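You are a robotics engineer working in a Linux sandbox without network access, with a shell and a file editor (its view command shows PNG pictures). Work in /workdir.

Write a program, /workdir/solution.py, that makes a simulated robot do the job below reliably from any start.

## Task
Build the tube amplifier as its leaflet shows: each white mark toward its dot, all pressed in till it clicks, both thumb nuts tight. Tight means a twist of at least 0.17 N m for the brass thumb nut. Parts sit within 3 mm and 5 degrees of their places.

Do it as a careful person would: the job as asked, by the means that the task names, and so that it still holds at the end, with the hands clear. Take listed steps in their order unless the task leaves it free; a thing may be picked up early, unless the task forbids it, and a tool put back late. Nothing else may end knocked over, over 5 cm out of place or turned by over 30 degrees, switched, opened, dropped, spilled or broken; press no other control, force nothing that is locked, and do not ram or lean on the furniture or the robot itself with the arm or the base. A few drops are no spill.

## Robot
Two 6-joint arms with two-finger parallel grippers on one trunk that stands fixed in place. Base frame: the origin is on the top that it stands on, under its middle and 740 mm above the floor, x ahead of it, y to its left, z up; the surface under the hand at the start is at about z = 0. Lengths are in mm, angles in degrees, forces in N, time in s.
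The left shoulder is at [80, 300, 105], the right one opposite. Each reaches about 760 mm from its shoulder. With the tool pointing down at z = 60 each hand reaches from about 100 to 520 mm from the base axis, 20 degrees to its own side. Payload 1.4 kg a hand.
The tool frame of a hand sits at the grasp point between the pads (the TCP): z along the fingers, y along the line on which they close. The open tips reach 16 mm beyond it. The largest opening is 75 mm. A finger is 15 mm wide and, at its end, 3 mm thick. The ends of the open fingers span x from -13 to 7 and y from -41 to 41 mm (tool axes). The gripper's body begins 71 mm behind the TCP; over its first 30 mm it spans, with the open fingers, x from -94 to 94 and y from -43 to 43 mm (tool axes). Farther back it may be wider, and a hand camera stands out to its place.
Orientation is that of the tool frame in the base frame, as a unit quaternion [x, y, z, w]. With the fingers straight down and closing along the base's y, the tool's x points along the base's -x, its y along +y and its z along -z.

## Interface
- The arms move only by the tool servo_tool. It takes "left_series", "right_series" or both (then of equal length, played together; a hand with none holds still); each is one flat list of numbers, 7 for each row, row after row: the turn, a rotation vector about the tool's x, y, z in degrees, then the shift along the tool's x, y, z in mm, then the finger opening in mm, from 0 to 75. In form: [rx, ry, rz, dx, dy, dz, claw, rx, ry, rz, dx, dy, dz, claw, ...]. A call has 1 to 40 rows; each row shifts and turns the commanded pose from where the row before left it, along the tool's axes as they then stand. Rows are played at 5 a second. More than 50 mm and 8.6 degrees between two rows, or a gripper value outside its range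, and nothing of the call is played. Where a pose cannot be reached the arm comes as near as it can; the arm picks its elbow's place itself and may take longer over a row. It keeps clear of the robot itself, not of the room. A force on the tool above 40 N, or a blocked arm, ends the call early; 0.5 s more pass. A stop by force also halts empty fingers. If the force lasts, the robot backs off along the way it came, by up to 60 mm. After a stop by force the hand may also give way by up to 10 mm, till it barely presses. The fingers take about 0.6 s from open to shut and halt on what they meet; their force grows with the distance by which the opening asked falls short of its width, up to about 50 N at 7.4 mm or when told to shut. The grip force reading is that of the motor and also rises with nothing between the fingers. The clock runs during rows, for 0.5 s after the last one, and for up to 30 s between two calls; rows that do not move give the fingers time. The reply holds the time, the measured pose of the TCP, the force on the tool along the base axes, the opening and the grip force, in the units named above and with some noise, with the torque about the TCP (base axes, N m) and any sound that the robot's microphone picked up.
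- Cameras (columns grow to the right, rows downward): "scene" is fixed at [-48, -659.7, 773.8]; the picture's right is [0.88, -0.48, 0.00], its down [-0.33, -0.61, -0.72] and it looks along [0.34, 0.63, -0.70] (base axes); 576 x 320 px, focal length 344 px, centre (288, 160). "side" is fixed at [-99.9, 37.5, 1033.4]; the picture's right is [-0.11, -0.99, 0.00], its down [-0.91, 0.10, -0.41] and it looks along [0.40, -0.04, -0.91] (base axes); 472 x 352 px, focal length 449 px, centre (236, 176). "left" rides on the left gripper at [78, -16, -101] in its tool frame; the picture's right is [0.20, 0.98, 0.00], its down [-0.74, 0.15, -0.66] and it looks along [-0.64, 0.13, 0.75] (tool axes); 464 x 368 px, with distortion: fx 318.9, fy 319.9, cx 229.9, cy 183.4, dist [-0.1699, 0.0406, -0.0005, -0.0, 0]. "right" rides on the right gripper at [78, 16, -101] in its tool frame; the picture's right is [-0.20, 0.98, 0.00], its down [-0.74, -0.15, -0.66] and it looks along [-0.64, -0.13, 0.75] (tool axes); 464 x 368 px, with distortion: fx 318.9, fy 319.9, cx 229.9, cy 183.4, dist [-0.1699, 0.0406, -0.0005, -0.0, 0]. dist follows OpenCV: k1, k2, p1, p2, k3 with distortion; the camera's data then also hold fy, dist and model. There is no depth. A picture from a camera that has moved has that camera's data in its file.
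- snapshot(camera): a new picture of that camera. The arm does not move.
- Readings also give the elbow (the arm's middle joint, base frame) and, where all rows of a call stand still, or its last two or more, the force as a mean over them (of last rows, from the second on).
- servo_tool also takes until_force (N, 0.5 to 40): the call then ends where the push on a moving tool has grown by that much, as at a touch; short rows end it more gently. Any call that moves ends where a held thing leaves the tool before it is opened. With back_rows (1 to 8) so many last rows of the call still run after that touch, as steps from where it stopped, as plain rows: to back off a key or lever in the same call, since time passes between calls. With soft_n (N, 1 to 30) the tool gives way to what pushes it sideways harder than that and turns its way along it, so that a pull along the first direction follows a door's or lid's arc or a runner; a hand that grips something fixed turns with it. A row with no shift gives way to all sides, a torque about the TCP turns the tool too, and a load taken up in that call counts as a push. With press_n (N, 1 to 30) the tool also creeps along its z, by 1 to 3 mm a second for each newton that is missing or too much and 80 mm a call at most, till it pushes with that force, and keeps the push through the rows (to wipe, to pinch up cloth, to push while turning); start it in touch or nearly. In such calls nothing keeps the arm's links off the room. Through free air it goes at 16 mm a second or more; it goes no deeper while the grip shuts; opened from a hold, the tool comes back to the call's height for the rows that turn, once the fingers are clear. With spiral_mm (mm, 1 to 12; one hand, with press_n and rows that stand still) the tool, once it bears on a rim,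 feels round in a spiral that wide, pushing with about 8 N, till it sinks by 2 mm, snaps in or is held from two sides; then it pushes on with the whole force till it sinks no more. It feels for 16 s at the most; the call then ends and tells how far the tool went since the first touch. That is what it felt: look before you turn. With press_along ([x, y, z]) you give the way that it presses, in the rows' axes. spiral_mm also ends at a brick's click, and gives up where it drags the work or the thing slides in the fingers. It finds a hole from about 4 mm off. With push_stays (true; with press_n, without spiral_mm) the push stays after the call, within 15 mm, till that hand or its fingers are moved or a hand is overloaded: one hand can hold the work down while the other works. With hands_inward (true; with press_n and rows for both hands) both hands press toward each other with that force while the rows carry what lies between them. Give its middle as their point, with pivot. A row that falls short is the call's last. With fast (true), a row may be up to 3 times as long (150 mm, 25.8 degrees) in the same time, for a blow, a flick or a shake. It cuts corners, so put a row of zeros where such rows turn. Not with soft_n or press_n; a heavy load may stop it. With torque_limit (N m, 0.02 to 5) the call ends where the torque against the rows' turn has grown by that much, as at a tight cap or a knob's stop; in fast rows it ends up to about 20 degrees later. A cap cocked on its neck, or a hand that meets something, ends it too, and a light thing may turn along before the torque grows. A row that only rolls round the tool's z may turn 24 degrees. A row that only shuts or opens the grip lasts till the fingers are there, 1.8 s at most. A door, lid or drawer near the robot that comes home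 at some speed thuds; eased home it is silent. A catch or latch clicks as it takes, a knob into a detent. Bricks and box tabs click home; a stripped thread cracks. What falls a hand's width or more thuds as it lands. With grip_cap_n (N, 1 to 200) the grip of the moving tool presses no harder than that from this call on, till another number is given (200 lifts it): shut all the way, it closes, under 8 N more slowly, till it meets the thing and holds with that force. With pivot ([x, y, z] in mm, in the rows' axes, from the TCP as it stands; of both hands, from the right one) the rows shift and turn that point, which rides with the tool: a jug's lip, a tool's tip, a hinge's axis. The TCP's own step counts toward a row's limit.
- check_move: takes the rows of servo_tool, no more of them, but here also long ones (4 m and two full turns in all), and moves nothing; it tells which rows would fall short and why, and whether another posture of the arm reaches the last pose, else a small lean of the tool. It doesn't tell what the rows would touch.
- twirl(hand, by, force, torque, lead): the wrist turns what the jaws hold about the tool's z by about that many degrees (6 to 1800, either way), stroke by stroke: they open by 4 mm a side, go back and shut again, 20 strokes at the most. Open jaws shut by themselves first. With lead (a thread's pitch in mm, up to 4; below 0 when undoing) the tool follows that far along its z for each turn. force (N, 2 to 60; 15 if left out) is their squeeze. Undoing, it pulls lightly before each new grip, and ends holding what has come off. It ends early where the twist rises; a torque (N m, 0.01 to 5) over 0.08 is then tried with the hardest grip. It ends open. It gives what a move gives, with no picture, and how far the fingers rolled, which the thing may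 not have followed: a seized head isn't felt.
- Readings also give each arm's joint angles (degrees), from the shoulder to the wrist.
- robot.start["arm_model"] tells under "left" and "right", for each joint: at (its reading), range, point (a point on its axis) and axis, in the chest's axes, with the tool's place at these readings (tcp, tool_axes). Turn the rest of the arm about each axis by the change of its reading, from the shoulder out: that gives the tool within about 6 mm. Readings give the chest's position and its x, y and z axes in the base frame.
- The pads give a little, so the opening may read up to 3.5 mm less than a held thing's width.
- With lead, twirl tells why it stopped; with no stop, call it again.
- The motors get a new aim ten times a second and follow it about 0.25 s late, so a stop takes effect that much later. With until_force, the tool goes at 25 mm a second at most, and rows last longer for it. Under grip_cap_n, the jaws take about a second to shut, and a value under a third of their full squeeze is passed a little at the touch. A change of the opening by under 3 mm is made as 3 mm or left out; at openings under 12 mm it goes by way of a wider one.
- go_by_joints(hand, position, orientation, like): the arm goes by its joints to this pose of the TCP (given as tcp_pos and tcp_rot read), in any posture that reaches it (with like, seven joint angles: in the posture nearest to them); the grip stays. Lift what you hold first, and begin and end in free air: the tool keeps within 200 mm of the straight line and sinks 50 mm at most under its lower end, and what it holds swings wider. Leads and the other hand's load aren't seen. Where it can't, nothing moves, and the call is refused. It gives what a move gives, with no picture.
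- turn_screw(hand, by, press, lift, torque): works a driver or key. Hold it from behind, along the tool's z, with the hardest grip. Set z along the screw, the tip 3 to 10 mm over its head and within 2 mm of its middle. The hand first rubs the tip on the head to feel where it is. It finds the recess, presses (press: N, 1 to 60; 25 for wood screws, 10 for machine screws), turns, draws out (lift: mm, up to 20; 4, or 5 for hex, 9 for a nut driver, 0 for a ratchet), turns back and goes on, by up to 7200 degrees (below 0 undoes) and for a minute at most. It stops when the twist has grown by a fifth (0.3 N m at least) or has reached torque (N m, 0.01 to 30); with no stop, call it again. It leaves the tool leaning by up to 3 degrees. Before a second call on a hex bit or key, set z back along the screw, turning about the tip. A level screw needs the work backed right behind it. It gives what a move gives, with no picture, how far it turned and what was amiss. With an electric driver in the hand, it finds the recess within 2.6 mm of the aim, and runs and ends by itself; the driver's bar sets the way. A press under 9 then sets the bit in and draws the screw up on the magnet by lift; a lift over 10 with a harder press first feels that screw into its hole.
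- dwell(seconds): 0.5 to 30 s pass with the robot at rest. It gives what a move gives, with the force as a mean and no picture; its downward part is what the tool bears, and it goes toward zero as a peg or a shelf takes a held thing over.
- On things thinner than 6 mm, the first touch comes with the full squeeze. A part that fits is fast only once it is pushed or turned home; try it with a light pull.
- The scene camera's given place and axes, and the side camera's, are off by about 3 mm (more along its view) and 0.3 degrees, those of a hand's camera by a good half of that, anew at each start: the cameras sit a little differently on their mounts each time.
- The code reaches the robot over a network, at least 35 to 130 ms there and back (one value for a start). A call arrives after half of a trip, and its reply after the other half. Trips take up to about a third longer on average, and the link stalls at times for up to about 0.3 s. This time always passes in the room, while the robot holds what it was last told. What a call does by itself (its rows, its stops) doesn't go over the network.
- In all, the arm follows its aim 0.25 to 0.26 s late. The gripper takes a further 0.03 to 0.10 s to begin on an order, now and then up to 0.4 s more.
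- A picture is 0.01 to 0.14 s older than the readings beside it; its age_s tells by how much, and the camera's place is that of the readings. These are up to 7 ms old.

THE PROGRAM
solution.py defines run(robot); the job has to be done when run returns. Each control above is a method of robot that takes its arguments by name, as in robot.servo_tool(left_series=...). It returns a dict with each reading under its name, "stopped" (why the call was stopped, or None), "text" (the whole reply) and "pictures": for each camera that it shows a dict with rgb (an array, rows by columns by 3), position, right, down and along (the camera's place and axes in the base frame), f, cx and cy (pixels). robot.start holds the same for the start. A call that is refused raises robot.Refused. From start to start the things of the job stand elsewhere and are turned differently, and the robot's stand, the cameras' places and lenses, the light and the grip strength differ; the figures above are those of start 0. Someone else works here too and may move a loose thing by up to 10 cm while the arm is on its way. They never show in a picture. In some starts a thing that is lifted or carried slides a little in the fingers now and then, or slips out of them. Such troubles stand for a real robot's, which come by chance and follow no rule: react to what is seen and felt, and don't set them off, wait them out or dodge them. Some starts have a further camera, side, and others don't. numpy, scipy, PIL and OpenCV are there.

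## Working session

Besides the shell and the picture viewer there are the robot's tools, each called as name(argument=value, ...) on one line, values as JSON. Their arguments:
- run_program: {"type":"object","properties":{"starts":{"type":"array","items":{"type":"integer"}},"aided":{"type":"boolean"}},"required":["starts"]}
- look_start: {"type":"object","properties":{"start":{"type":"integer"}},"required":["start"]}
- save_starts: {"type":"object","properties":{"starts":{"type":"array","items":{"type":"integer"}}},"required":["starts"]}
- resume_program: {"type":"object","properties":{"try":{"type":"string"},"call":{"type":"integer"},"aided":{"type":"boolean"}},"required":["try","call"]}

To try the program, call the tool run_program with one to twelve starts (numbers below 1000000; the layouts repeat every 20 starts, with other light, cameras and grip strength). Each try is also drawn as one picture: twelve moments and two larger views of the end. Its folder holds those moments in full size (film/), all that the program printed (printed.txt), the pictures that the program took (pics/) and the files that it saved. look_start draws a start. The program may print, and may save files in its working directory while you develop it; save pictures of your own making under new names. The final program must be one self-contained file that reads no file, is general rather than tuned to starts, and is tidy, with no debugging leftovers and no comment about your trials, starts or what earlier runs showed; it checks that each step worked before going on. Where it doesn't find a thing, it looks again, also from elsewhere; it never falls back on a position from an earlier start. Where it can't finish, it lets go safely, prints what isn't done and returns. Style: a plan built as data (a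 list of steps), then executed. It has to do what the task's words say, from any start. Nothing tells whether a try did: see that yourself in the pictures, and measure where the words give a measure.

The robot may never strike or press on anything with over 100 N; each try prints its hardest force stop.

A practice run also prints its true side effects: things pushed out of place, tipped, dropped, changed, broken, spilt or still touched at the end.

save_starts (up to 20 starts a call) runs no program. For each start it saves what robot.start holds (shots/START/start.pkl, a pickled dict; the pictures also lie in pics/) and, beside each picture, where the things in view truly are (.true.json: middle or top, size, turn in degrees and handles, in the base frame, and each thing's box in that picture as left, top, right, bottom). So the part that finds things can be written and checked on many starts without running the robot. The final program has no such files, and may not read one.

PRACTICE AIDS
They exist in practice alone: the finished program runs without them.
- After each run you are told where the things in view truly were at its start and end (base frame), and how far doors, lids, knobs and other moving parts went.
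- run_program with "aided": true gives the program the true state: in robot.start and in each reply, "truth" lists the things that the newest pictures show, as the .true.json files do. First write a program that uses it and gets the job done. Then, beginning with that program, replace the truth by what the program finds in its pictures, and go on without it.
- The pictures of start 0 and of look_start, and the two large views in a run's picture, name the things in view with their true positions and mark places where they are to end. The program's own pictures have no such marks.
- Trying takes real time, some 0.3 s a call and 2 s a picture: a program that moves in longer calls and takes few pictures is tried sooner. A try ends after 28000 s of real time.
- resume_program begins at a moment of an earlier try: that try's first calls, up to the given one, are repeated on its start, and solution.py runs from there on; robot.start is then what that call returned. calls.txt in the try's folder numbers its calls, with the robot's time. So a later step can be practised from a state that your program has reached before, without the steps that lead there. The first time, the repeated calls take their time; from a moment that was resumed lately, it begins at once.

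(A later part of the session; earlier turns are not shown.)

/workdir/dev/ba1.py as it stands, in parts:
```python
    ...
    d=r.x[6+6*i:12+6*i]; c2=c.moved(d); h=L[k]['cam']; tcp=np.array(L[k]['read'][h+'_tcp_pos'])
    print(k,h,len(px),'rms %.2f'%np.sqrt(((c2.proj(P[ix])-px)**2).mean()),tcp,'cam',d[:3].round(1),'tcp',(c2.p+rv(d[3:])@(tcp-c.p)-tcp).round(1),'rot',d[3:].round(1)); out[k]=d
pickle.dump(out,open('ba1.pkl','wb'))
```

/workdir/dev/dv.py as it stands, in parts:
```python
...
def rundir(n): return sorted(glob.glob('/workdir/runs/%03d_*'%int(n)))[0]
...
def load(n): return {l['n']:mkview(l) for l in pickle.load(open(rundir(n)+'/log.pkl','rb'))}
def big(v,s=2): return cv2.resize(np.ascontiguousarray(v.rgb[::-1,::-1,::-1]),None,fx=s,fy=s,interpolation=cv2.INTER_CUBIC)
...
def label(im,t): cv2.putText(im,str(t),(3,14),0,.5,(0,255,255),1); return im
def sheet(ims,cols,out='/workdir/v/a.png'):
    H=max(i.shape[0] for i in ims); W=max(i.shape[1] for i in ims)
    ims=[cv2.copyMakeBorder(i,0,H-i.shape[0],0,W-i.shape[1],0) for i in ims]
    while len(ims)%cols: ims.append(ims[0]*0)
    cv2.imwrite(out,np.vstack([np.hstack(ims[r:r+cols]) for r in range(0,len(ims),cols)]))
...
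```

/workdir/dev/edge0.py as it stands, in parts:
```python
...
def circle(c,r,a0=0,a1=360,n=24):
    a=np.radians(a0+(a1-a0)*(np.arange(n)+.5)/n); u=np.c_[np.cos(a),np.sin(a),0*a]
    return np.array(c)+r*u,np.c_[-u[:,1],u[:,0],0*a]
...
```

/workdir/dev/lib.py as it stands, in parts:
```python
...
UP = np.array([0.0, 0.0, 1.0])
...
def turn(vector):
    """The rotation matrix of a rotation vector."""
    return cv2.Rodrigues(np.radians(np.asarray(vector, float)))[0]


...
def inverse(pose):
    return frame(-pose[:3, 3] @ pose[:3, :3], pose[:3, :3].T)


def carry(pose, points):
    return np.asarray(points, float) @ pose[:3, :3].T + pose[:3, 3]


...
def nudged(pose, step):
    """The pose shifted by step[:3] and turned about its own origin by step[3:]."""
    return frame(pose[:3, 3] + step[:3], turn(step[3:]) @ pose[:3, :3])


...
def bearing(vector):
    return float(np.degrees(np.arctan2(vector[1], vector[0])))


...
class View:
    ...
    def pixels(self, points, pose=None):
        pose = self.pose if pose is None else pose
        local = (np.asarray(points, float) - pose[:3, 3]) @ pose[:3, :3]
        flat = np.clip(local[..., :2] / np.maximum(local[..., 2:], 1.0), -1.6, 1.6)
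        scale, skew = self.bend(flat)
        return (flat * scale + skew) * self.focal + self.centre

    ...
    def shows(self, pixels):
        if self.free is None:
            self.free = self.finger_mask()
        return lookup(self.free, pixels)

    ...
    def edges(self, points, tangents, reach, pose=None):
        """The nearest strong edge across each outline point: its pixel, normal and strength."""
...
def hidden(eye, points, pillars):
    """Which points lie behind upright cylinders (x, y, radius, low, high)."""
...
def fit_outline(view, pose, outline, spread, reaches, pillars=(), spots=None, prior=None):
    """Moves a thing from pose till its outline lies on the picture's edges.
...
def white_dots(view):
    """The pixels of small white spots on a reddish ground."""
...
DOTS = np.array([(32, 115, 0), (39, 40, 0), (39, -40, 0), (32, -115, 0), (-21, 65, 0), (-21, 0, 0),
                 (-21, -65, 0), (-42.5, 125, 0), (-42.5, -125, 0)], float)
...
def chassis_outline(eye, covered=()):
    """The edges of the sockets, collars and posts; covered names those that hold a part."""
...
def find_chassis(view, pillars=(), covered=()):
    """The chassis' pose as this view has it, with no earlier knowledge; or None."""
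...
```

View /workdir/v/a.png

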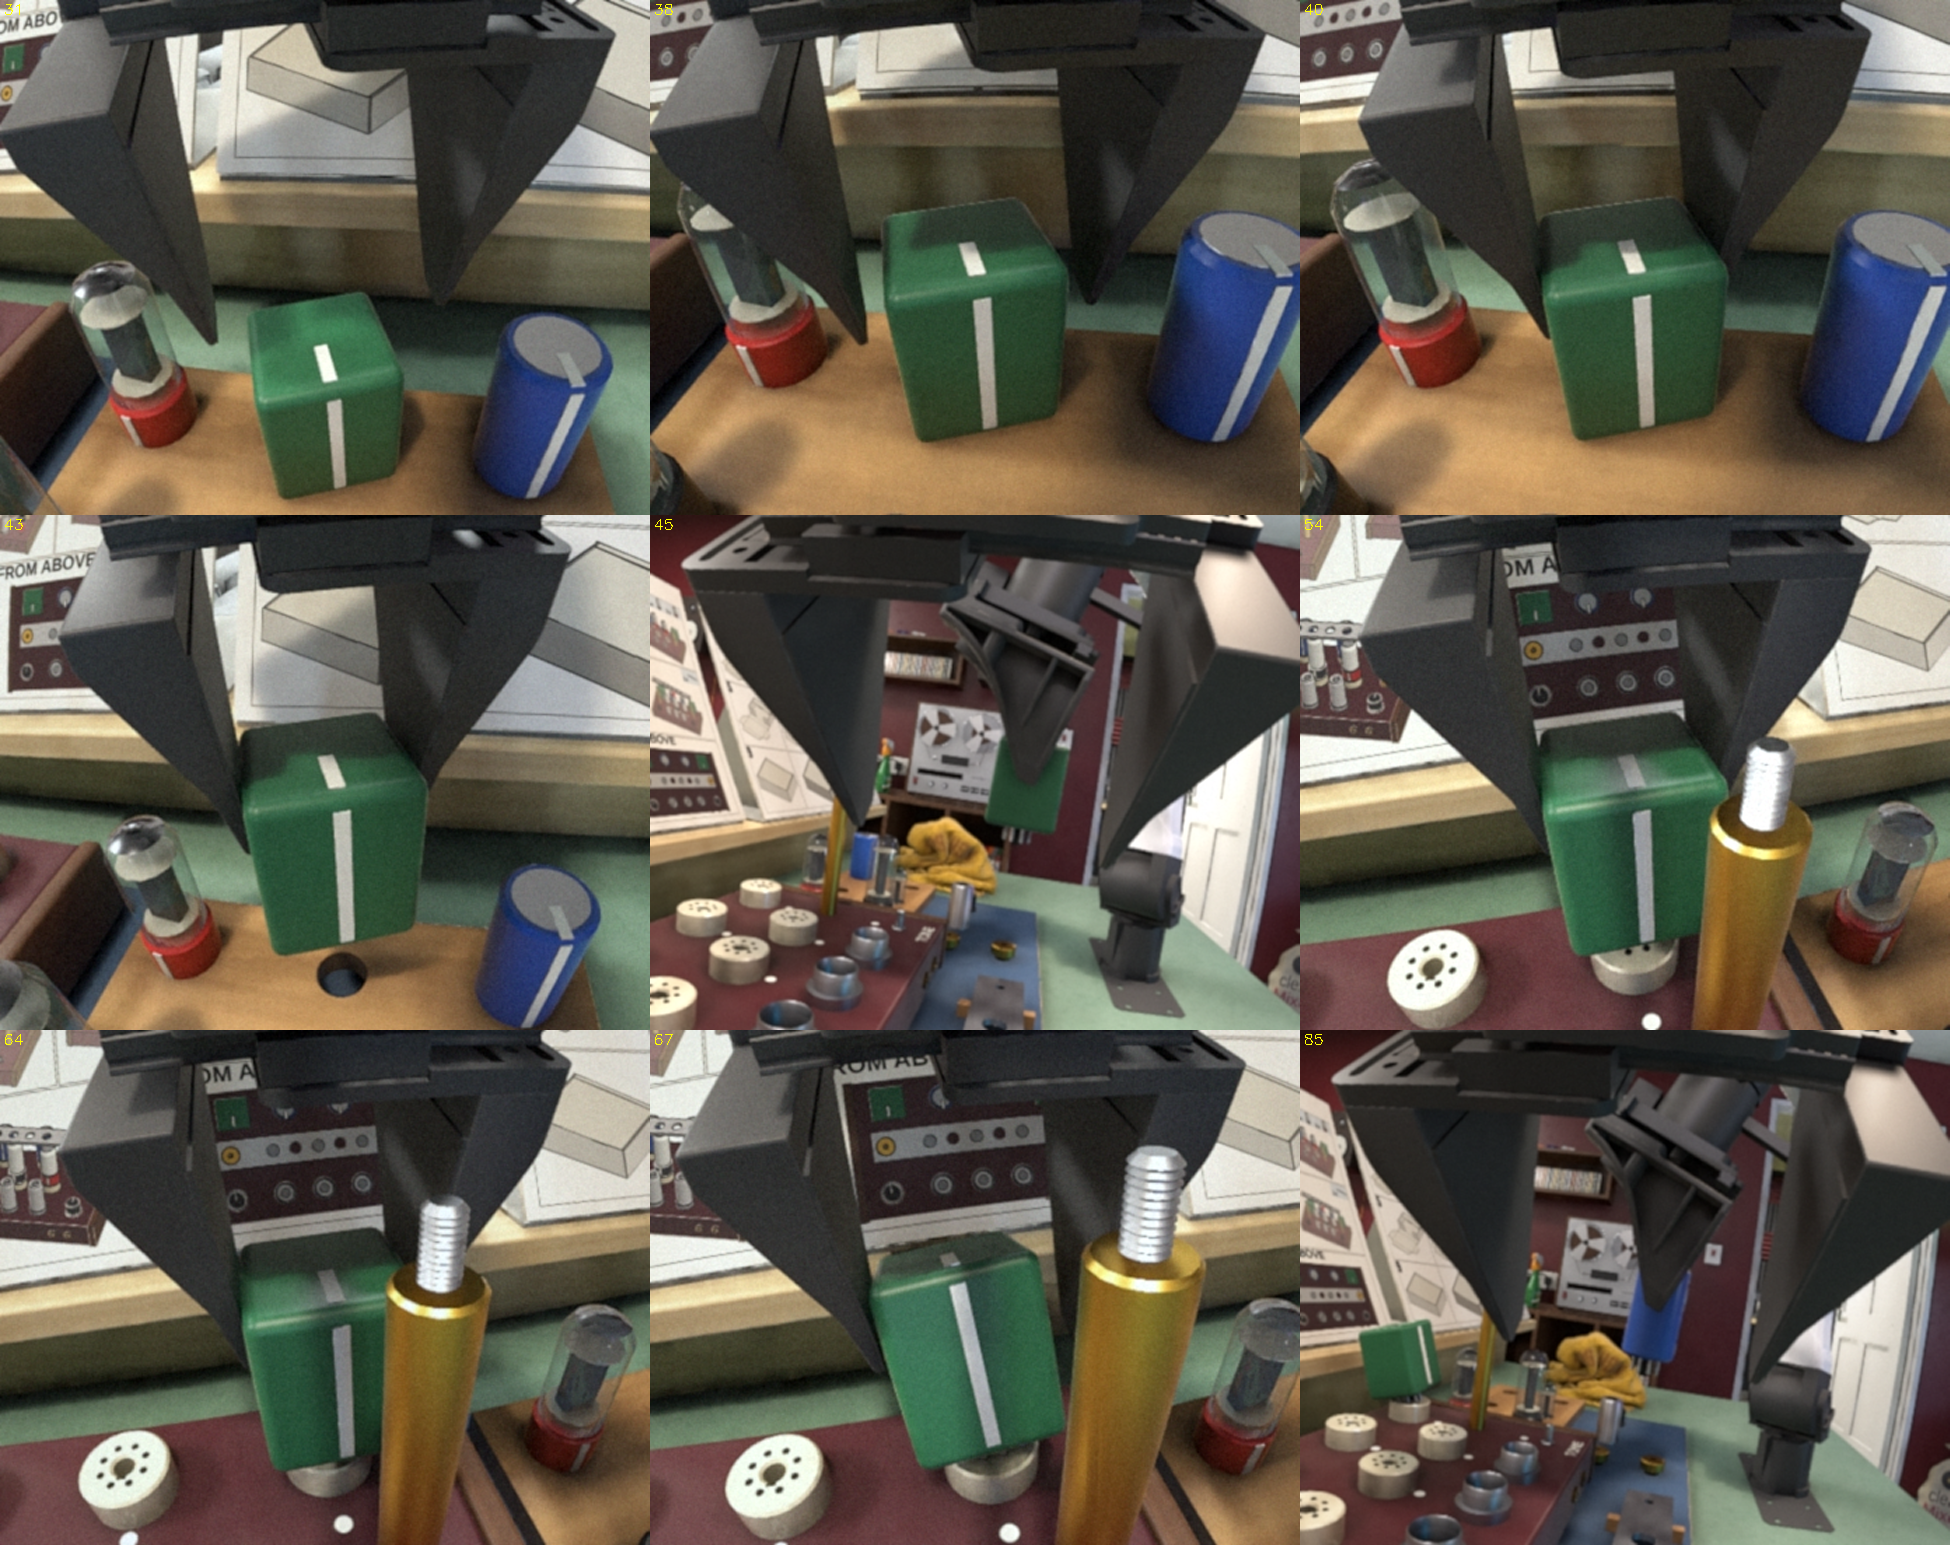

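View /workdir/v/b.png

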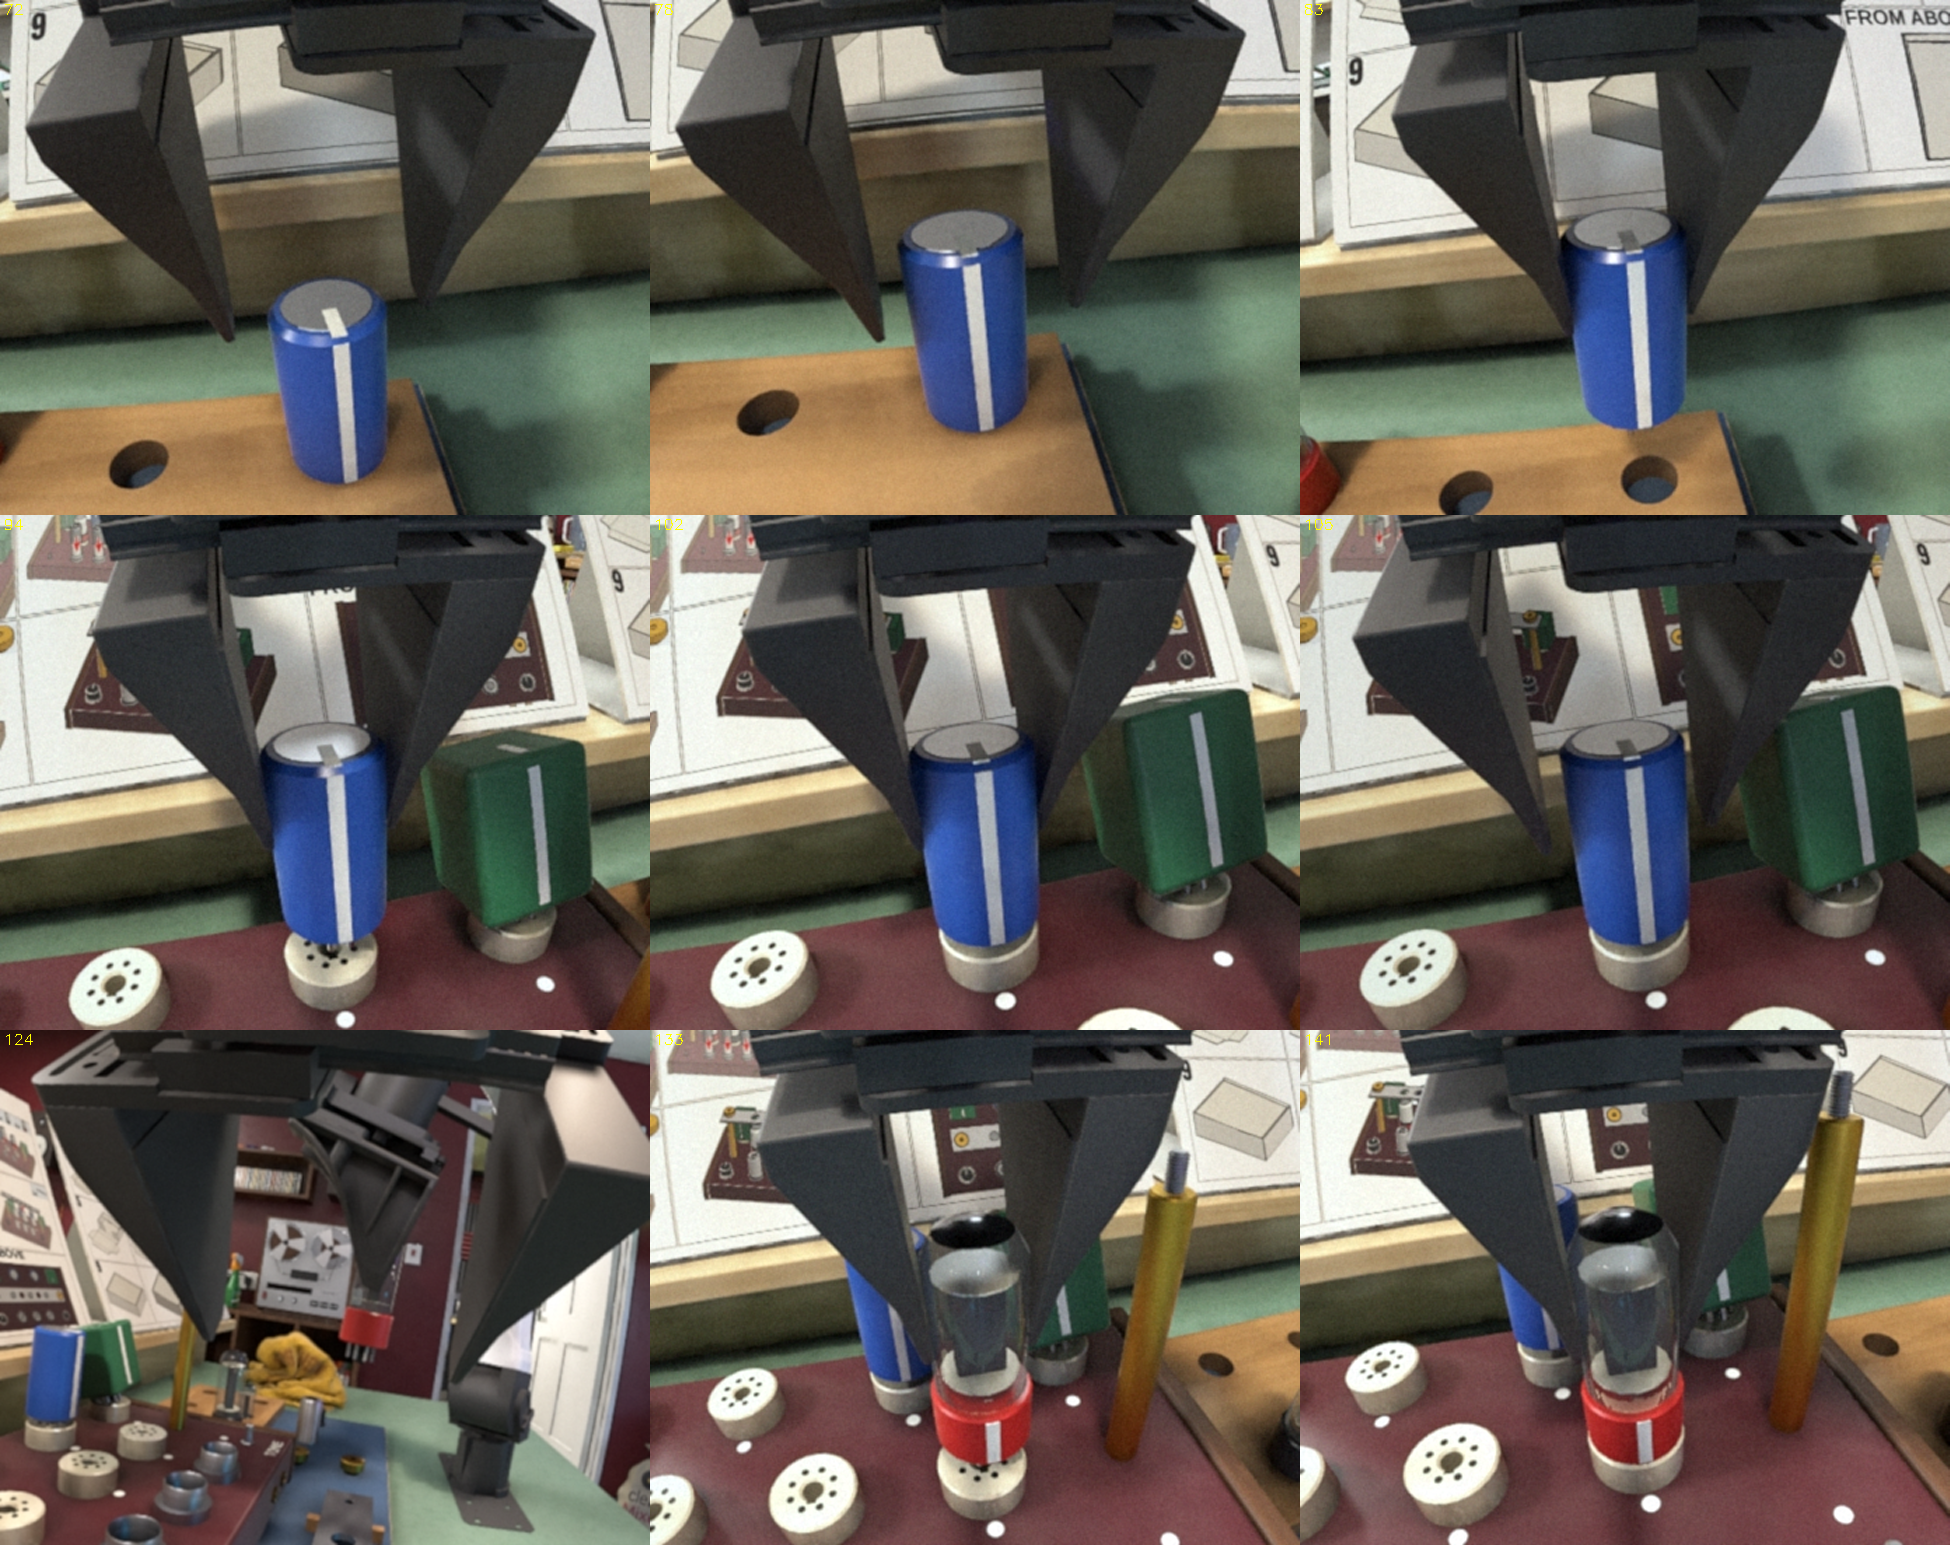

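```bash
cd /workdir/dev; python3 -c "
from dv import *
V=load(7)
sheet([label(big(V[n],1.4),n) for n in (183,195,206,214,222,232,239,245,248,253,265,273)],3)
"
```

```text
(no output)
```

View /workdir/v/a.png

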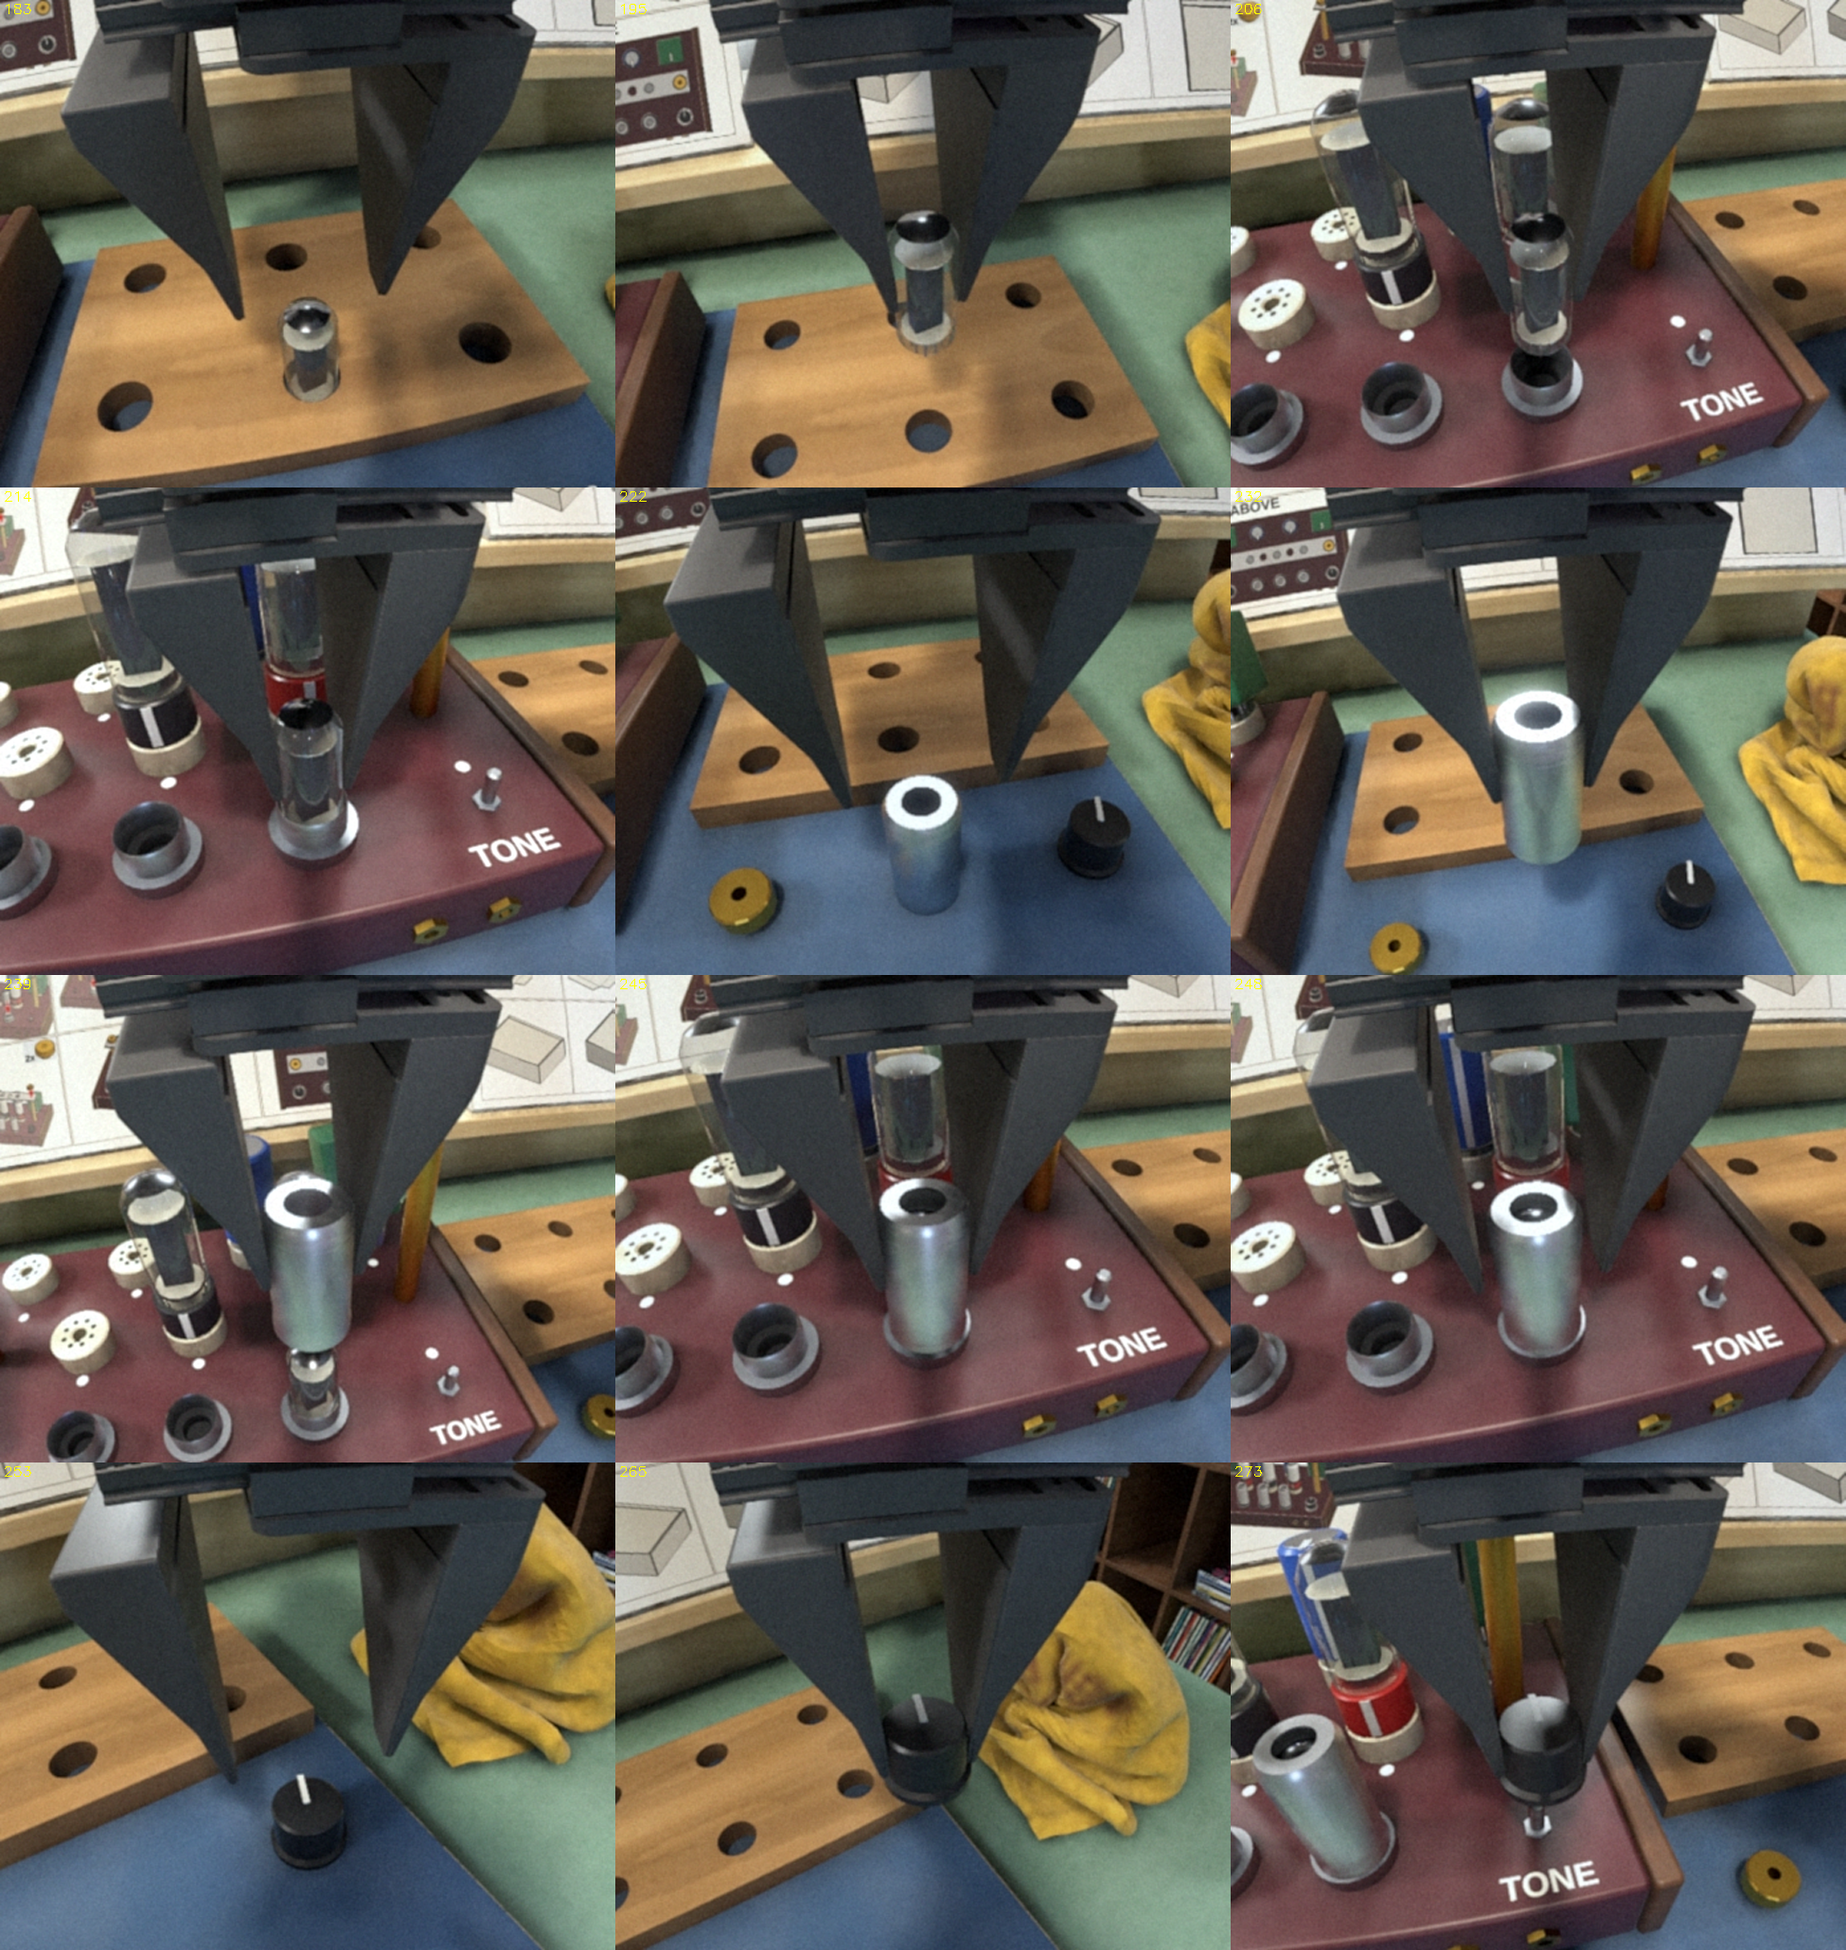

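```bash
cd /workdir/dev; cat >> dv.py <<'EOF'
def shape_fit(items, outline, p0, free=None, reaches=(4,3,2,1.5,1.5), pose_spread=None, prior=None, verbose=True):
    """items: list of [view, pose, group]; outline(p, eye) -> Nx6 in thing frame; p0 dict. pose_spread: 6 sigmas per group (None = fixed)."""
    from scipy.optimize import least_squares
    p=dict(p0); free=list(free or p0); groups=sorted({it[2] for it in items}) if pose_spread is not None else []
    x=np.r_[[p[k] for k in free],np.zeros(6*len(groups))]; x0=x.copy()
    def unpack(x): return dict(p,**dict(zip(free,x))),{g:x[len(free)+6*i:len(free)+6*i+6] for i,g in enumerate(groups)}
    def shape(q,d,it):
        P=nudged(it[1],d[it[2]]) if groups else it[1]
        s=outline(q,carry(inverse(P),it[0].eye)); return carry(P,s[:,:3]),s[:,3:]@P[:3,:3].T
    for reach in reaches:
        q,d=unpack(x); obs=[]
        for it in items:
            v=it[0]; pts,tan=shape(q,d,it); seen=v.shows(v.pixels(pts))
            if len(it)>3: seen&=~hidden(v.eye,pts,it[3])
            f,nrm,st=v.edges(pts,tan,reach); obs.append((f,nrm,np.clip(st-.3,0,1)*seen,pts))
        def res(x,raw=False):
            q,d=unpack(x); out=[]
            for it,(f,nrm,w,p0_) in zip(items,obs):
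                pts=shape(q,d,it)[0]
                if len(pts)!=len(f): pts=p0_
                m=((it[0].pixels(pts)-f)*nrm).sum(1); out.append(m if raw else m*np.sqrt(w))
            if raw: return out
            pr=[(x[i]-x0[i])/(prior or {}).get(k,5) for i,k in enumerate(free)]
            return np.concatenate(out+[np.array(pr)*.3]+[d[g]/pose_spread*.3 for g in groups])
        r=least_squares(res,x,loss='cauchy',f_scale=.25*reach,diff_step=None,max_nfev=8); x=r.x
    q,d=unpack(x); raw=res(x,True); good=[(abs(m)<1)&(o[2]>.2) for m,o in zip(raw,obs)]
    cov=np.linalg.pinv(r.jac.T@r.jac)*.09
    if verbose: print({k:(round(q[k],2),round(float(np.sqrt(cov[i,i])),2)) for i,k in enumerate(free)},'rms %.2f'%np.sqrt(np.mean(np.concatenate([m[g] for m,g in zip(raw,good)])**2)),'good %.2f'%(sum(g.sum() for g in good)/sum(len(g) for g in good)))
    return q,d,[shape(q,d,it)[0] for it in items],good
def crop(v,pts,good=None,size=300,pad=1.25,txt=None):
    px=v.pixels(pts); c=(px.min(0)+px.max(0))/2; h=max(12,(px.max(0)-px.min(0)).max()*pad/2); s=size/2/h
    M=np.array([[-s,0,size/2+s*c[0]],[0,-s,size/2+s*c[1]]]); im=cv2.warpAffine(np.ascontiguousarray(v.rgb[...,::-1]),M,(size,size),flags=cv2.INTER_CUBIC)
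    for i,u in enumerate(px@M[:,:2].T+M[:,2]):
        if good is not False: cv2.circle(im,(int(u[0]*16),int(u[1]*16)),20,(0,255,0) if good is None or good[i] else (255,0,255),-1,cv2.LINE_AA,4)
    return label(im,v.n if txt is None else txt)
def N(c,r,n,mid=0,half=180):
    t=np.radians(mid+half*(2*(np.arange(n)+.5)/n-1)); x,y=np.cos(t),np.sin(t); return np.c_[c[0]+r*x,c[1]+r*y,c[2]+0*t,-y,x,0*t]
def NR(e,c,r,n,half=80): return N(c,r,n,bearing(e[:2]-np.array(c[:2])),half)
def FR(e,c,r,n,half=80): return N(c,r,n,bearing(e[:2]-np.array(c[:2]))+180,half)
def L(a,b,n):
    a,b=np.array(a,float),np.array(b,float); return np.c_[a+(b-a)*((np.arange(n)+.5)/n)[:,None],np.tile((b-a)/np.linalg.norm(b-a),(n,1))]
def FL(e,c,r,lo,hi,n):
    c=np.array(c[:2],float); t=e[:2]-c; h=np.degrees(np.arccos(min(1,r/np.linalg.norm(t)))); S=[np.r_[c,0]+turn(UP*(bearing(t)+s*h))[:,0]*r for s in(-1,1)]
    return np.vstack([L(s+UP*lo,s+UP*hi,n) for s in S])
def chassis_views(run,ns=None,covered=()):
    V=load(run); C=pickle.load(open(rundir(run)+'/cal.pkl','rb'))[0]; out=[]
    for n,v in V.items():
        if ns and n not in ns: continue
        f=find_chassis(v) if n<28 else fit_outline(v,C,lambda e:chassis_outline(e,covered),[2,2,1.5,.4,.4,.5],(8,5,3,2),(),(DOTS,white_dots(v)))
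        if f and f.count>50: out.append([v,f.pose,n])
    return out
EOF
cat > m1.py <<'EOF'
from dv import *
I=chassis_views(7,[4,6,8,10,12,14,17,19,21,23,25,27,54,64,67,133,141,206,214,239,245,248,273])
ims=[]
for v,P,n in I:
    for y in (125,-125):
        pts=carry(P,np.vstack([N((-63,y,0),6,6),N((-63,y,22),3,6)])[:,:3])
        if v.shows(v.pixels(pts)).all(): ims.append(crop(v,pts,size=240,pad=1.6))
for v,P,n in I:
    for y in (125,-125):
        pts=carry(P,np.vstack([N((0,y,110),7,6),N((0,y,125),3,6)])[:,:3])
        if v.shows(v.pixels(pts)).all(): ims.append(crop(v,pts,size=240,pad=1.6))
sheet(ims,7)
EOF
python3 m1.py
```

```text
(no output)
```

View /workdir/v/a.png

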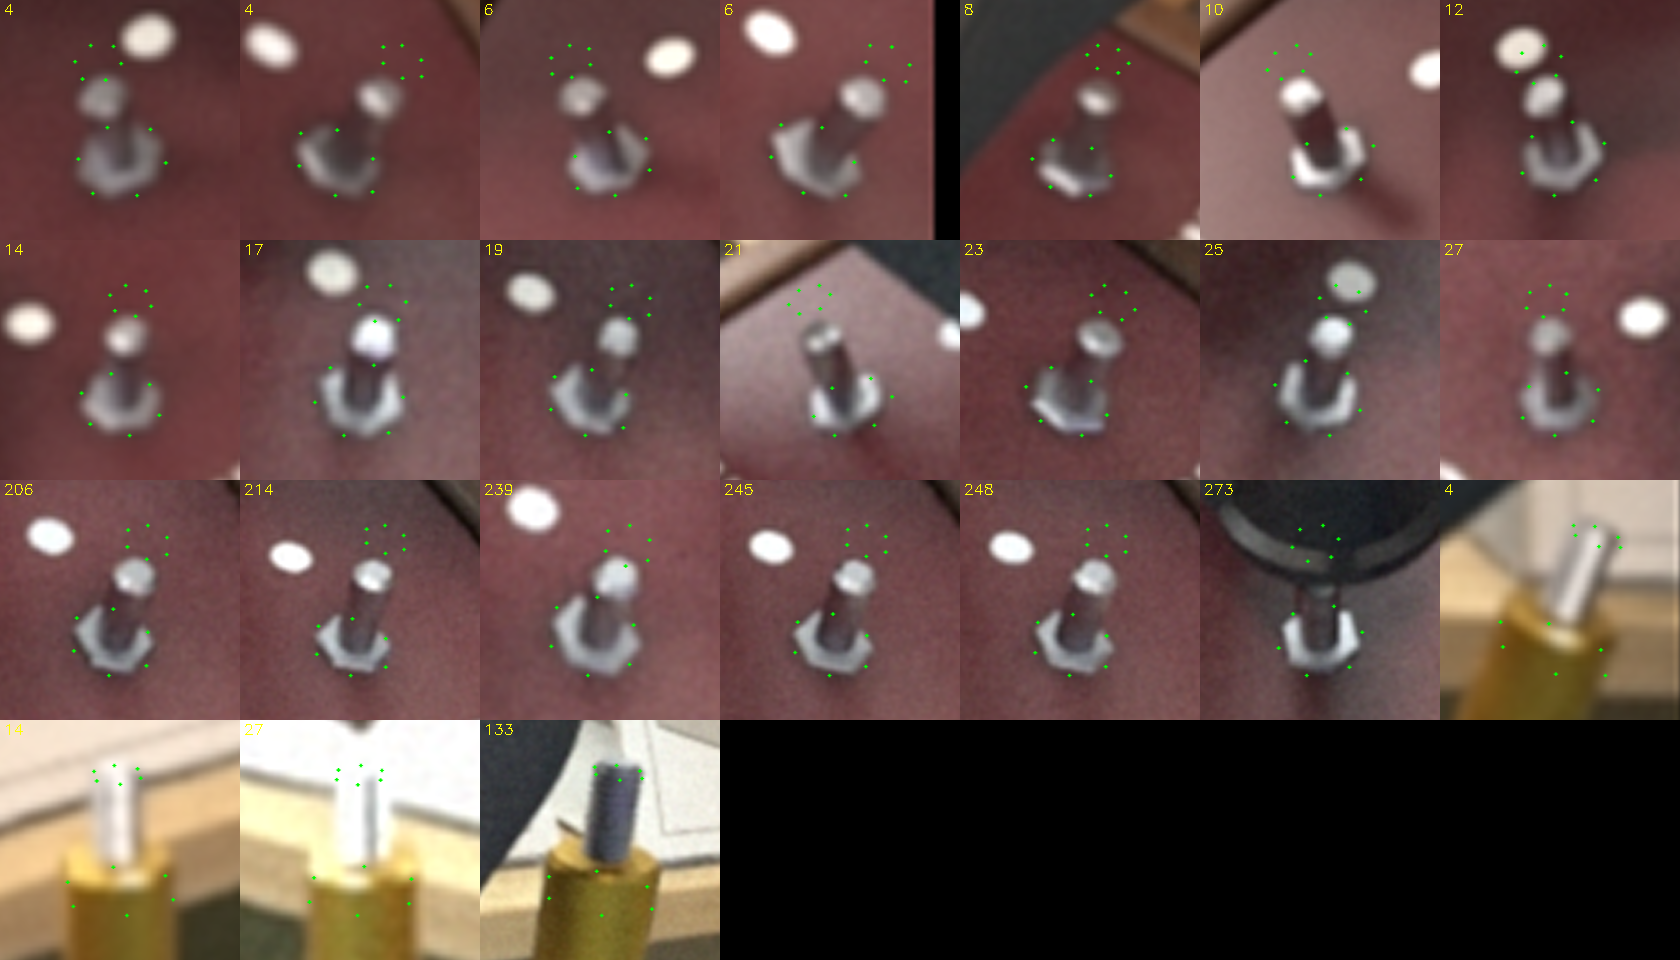

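```bash
cd /workdir/dev; cat > m1.py <<'EOF'
from dv import *
I=chassis_views(7,[4,6,8,10,12,14,17,19,21,23,25,27,54,64,67,133,141,206,214,239,245,248])
def shaft(p,e):
    o=[]
    for s in(1,-1):
        c=(p['x'],s*p['y']); o+=[FR(e,(*c,p['z']),p['r'],8,100),NR(e,(*c,p['z']-.5),p['r'],5,60),NR(e,(*c,p['zn']),p['rn'],12,110)]
    return np.vstack(o)
q,d,P,G=shape_fit(I,shaft,dict(x=-62.5,y=125,z=14.5,r=3,zn=1,rn=5.7),reaches=(3,2,2,1.5))
ims=[]
for it,p,g in list(zip(I,P,G))[6::2]:
    for sl in(slice(0,25),slice(25,50)):
        if it[0].shows(it[0].pixels(p[sl])).all(): ims.append(crop(it[0],p[sl],g[sl],240,1.6))
def post(p,e):
    o=[]
    for s in(1,-1):
        c=(p['x'],s*p['y']); o+=[FL(e,c,p['R'],60,108,8),FL(e,c,p['r'],p['z']+2,p['top']-2,4),FR(e,(*c,p['top']),p['r']-.7,5,60),FR(e,(*c,p['z']),p['R']-1.2,8,90)[[0,1,6,7]],NR(e,(*c,p['z']),p['r'],4,60)]
    return np.vstack(o)
q,d,P,G=shape_fit(I,post,dict(x=0,y=125,z=113.5,r=3,R=6.9,top=125.5),reaches=(5,3,2,2,1.5))
for it,p,g in zip(I,P,G):
    for sl in(slice(16,37),slice(53,74)):
        if it[0].shows(it[0].pixels(p[sl])).mean()>.5 or it[0].n in(54,64,67) and sl.start>20: ims.append(crop(it[0],p[sl],g[sl],240,1.8))
sheet(ims,7)
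EOF
python3 m1.py
```

```text
{'x': (np.float64(-63.32), 0.05), 'y': (np.float64(125.02), 0.04), 'z': (np.float64(15.23), 0.07), 'r': (np.float64(2.57), 0.03), 'zn': (np.float64(0.64), 0.09), 'rn': (np.float64(5.1), 0.03)} rms 0.43 good 0.42
{'x': (np.float64(0.23), 0.06), 'y': (np.float64(125.12), 0.04), 'z': (np.float64(112.08), 0.06), 'r': (np.float64(3.0), 0.03), 'R': (np.float64(6.93), 0.02), 'top': (np.float64(124.8), 0.08)} rms 0.49 good 0.14
```

View /workdir/v/a.png

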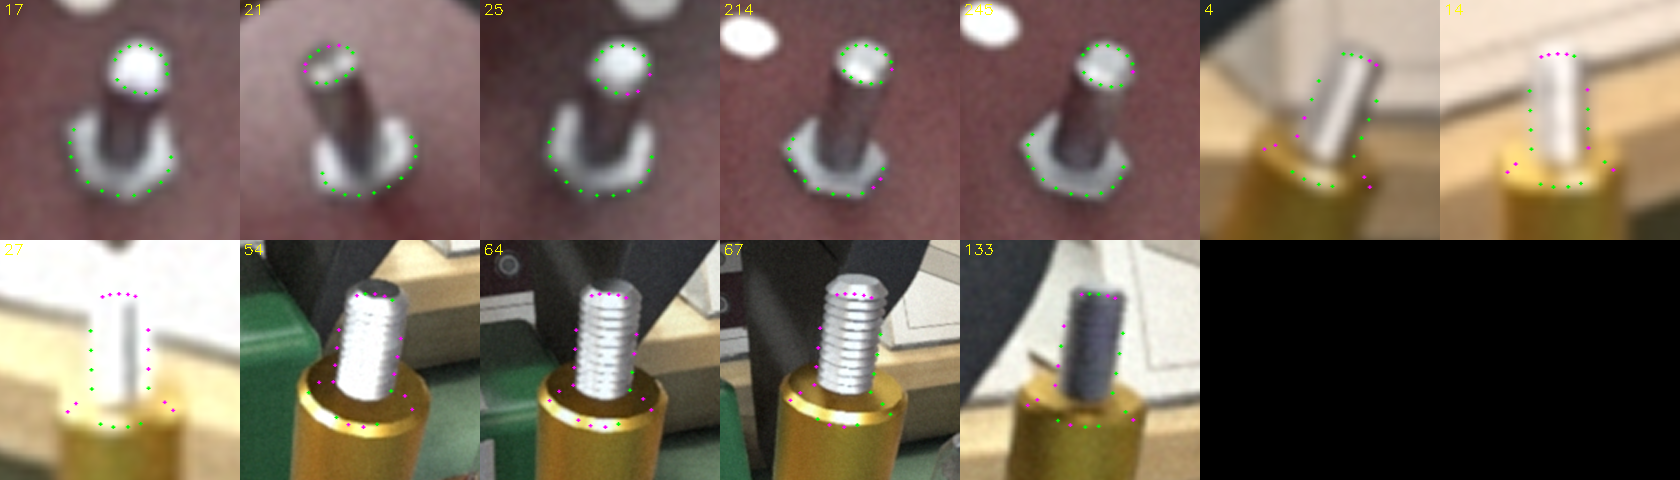

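```bash
cd /workdir/dev
python3 -c "
from dv import *
V=load(6); print(list(V))
ims=[]
for n,v in V.items():
    px=v.pixels(np.array([[205,y,26] for y in range(-160,110,30)])-[6,6,0])
    if v.shows(px).sum()>=3: ims.append(label(big(v,1.4),n))
print(len(ims)); sheet(ims[:6],3)
"
```

```text
[4, 6, 8, 10, 12, 14, 17, 19, 21, 23, 25, 27, 30, 32, 34, 36, 38, 40, 42, 44]
4
```

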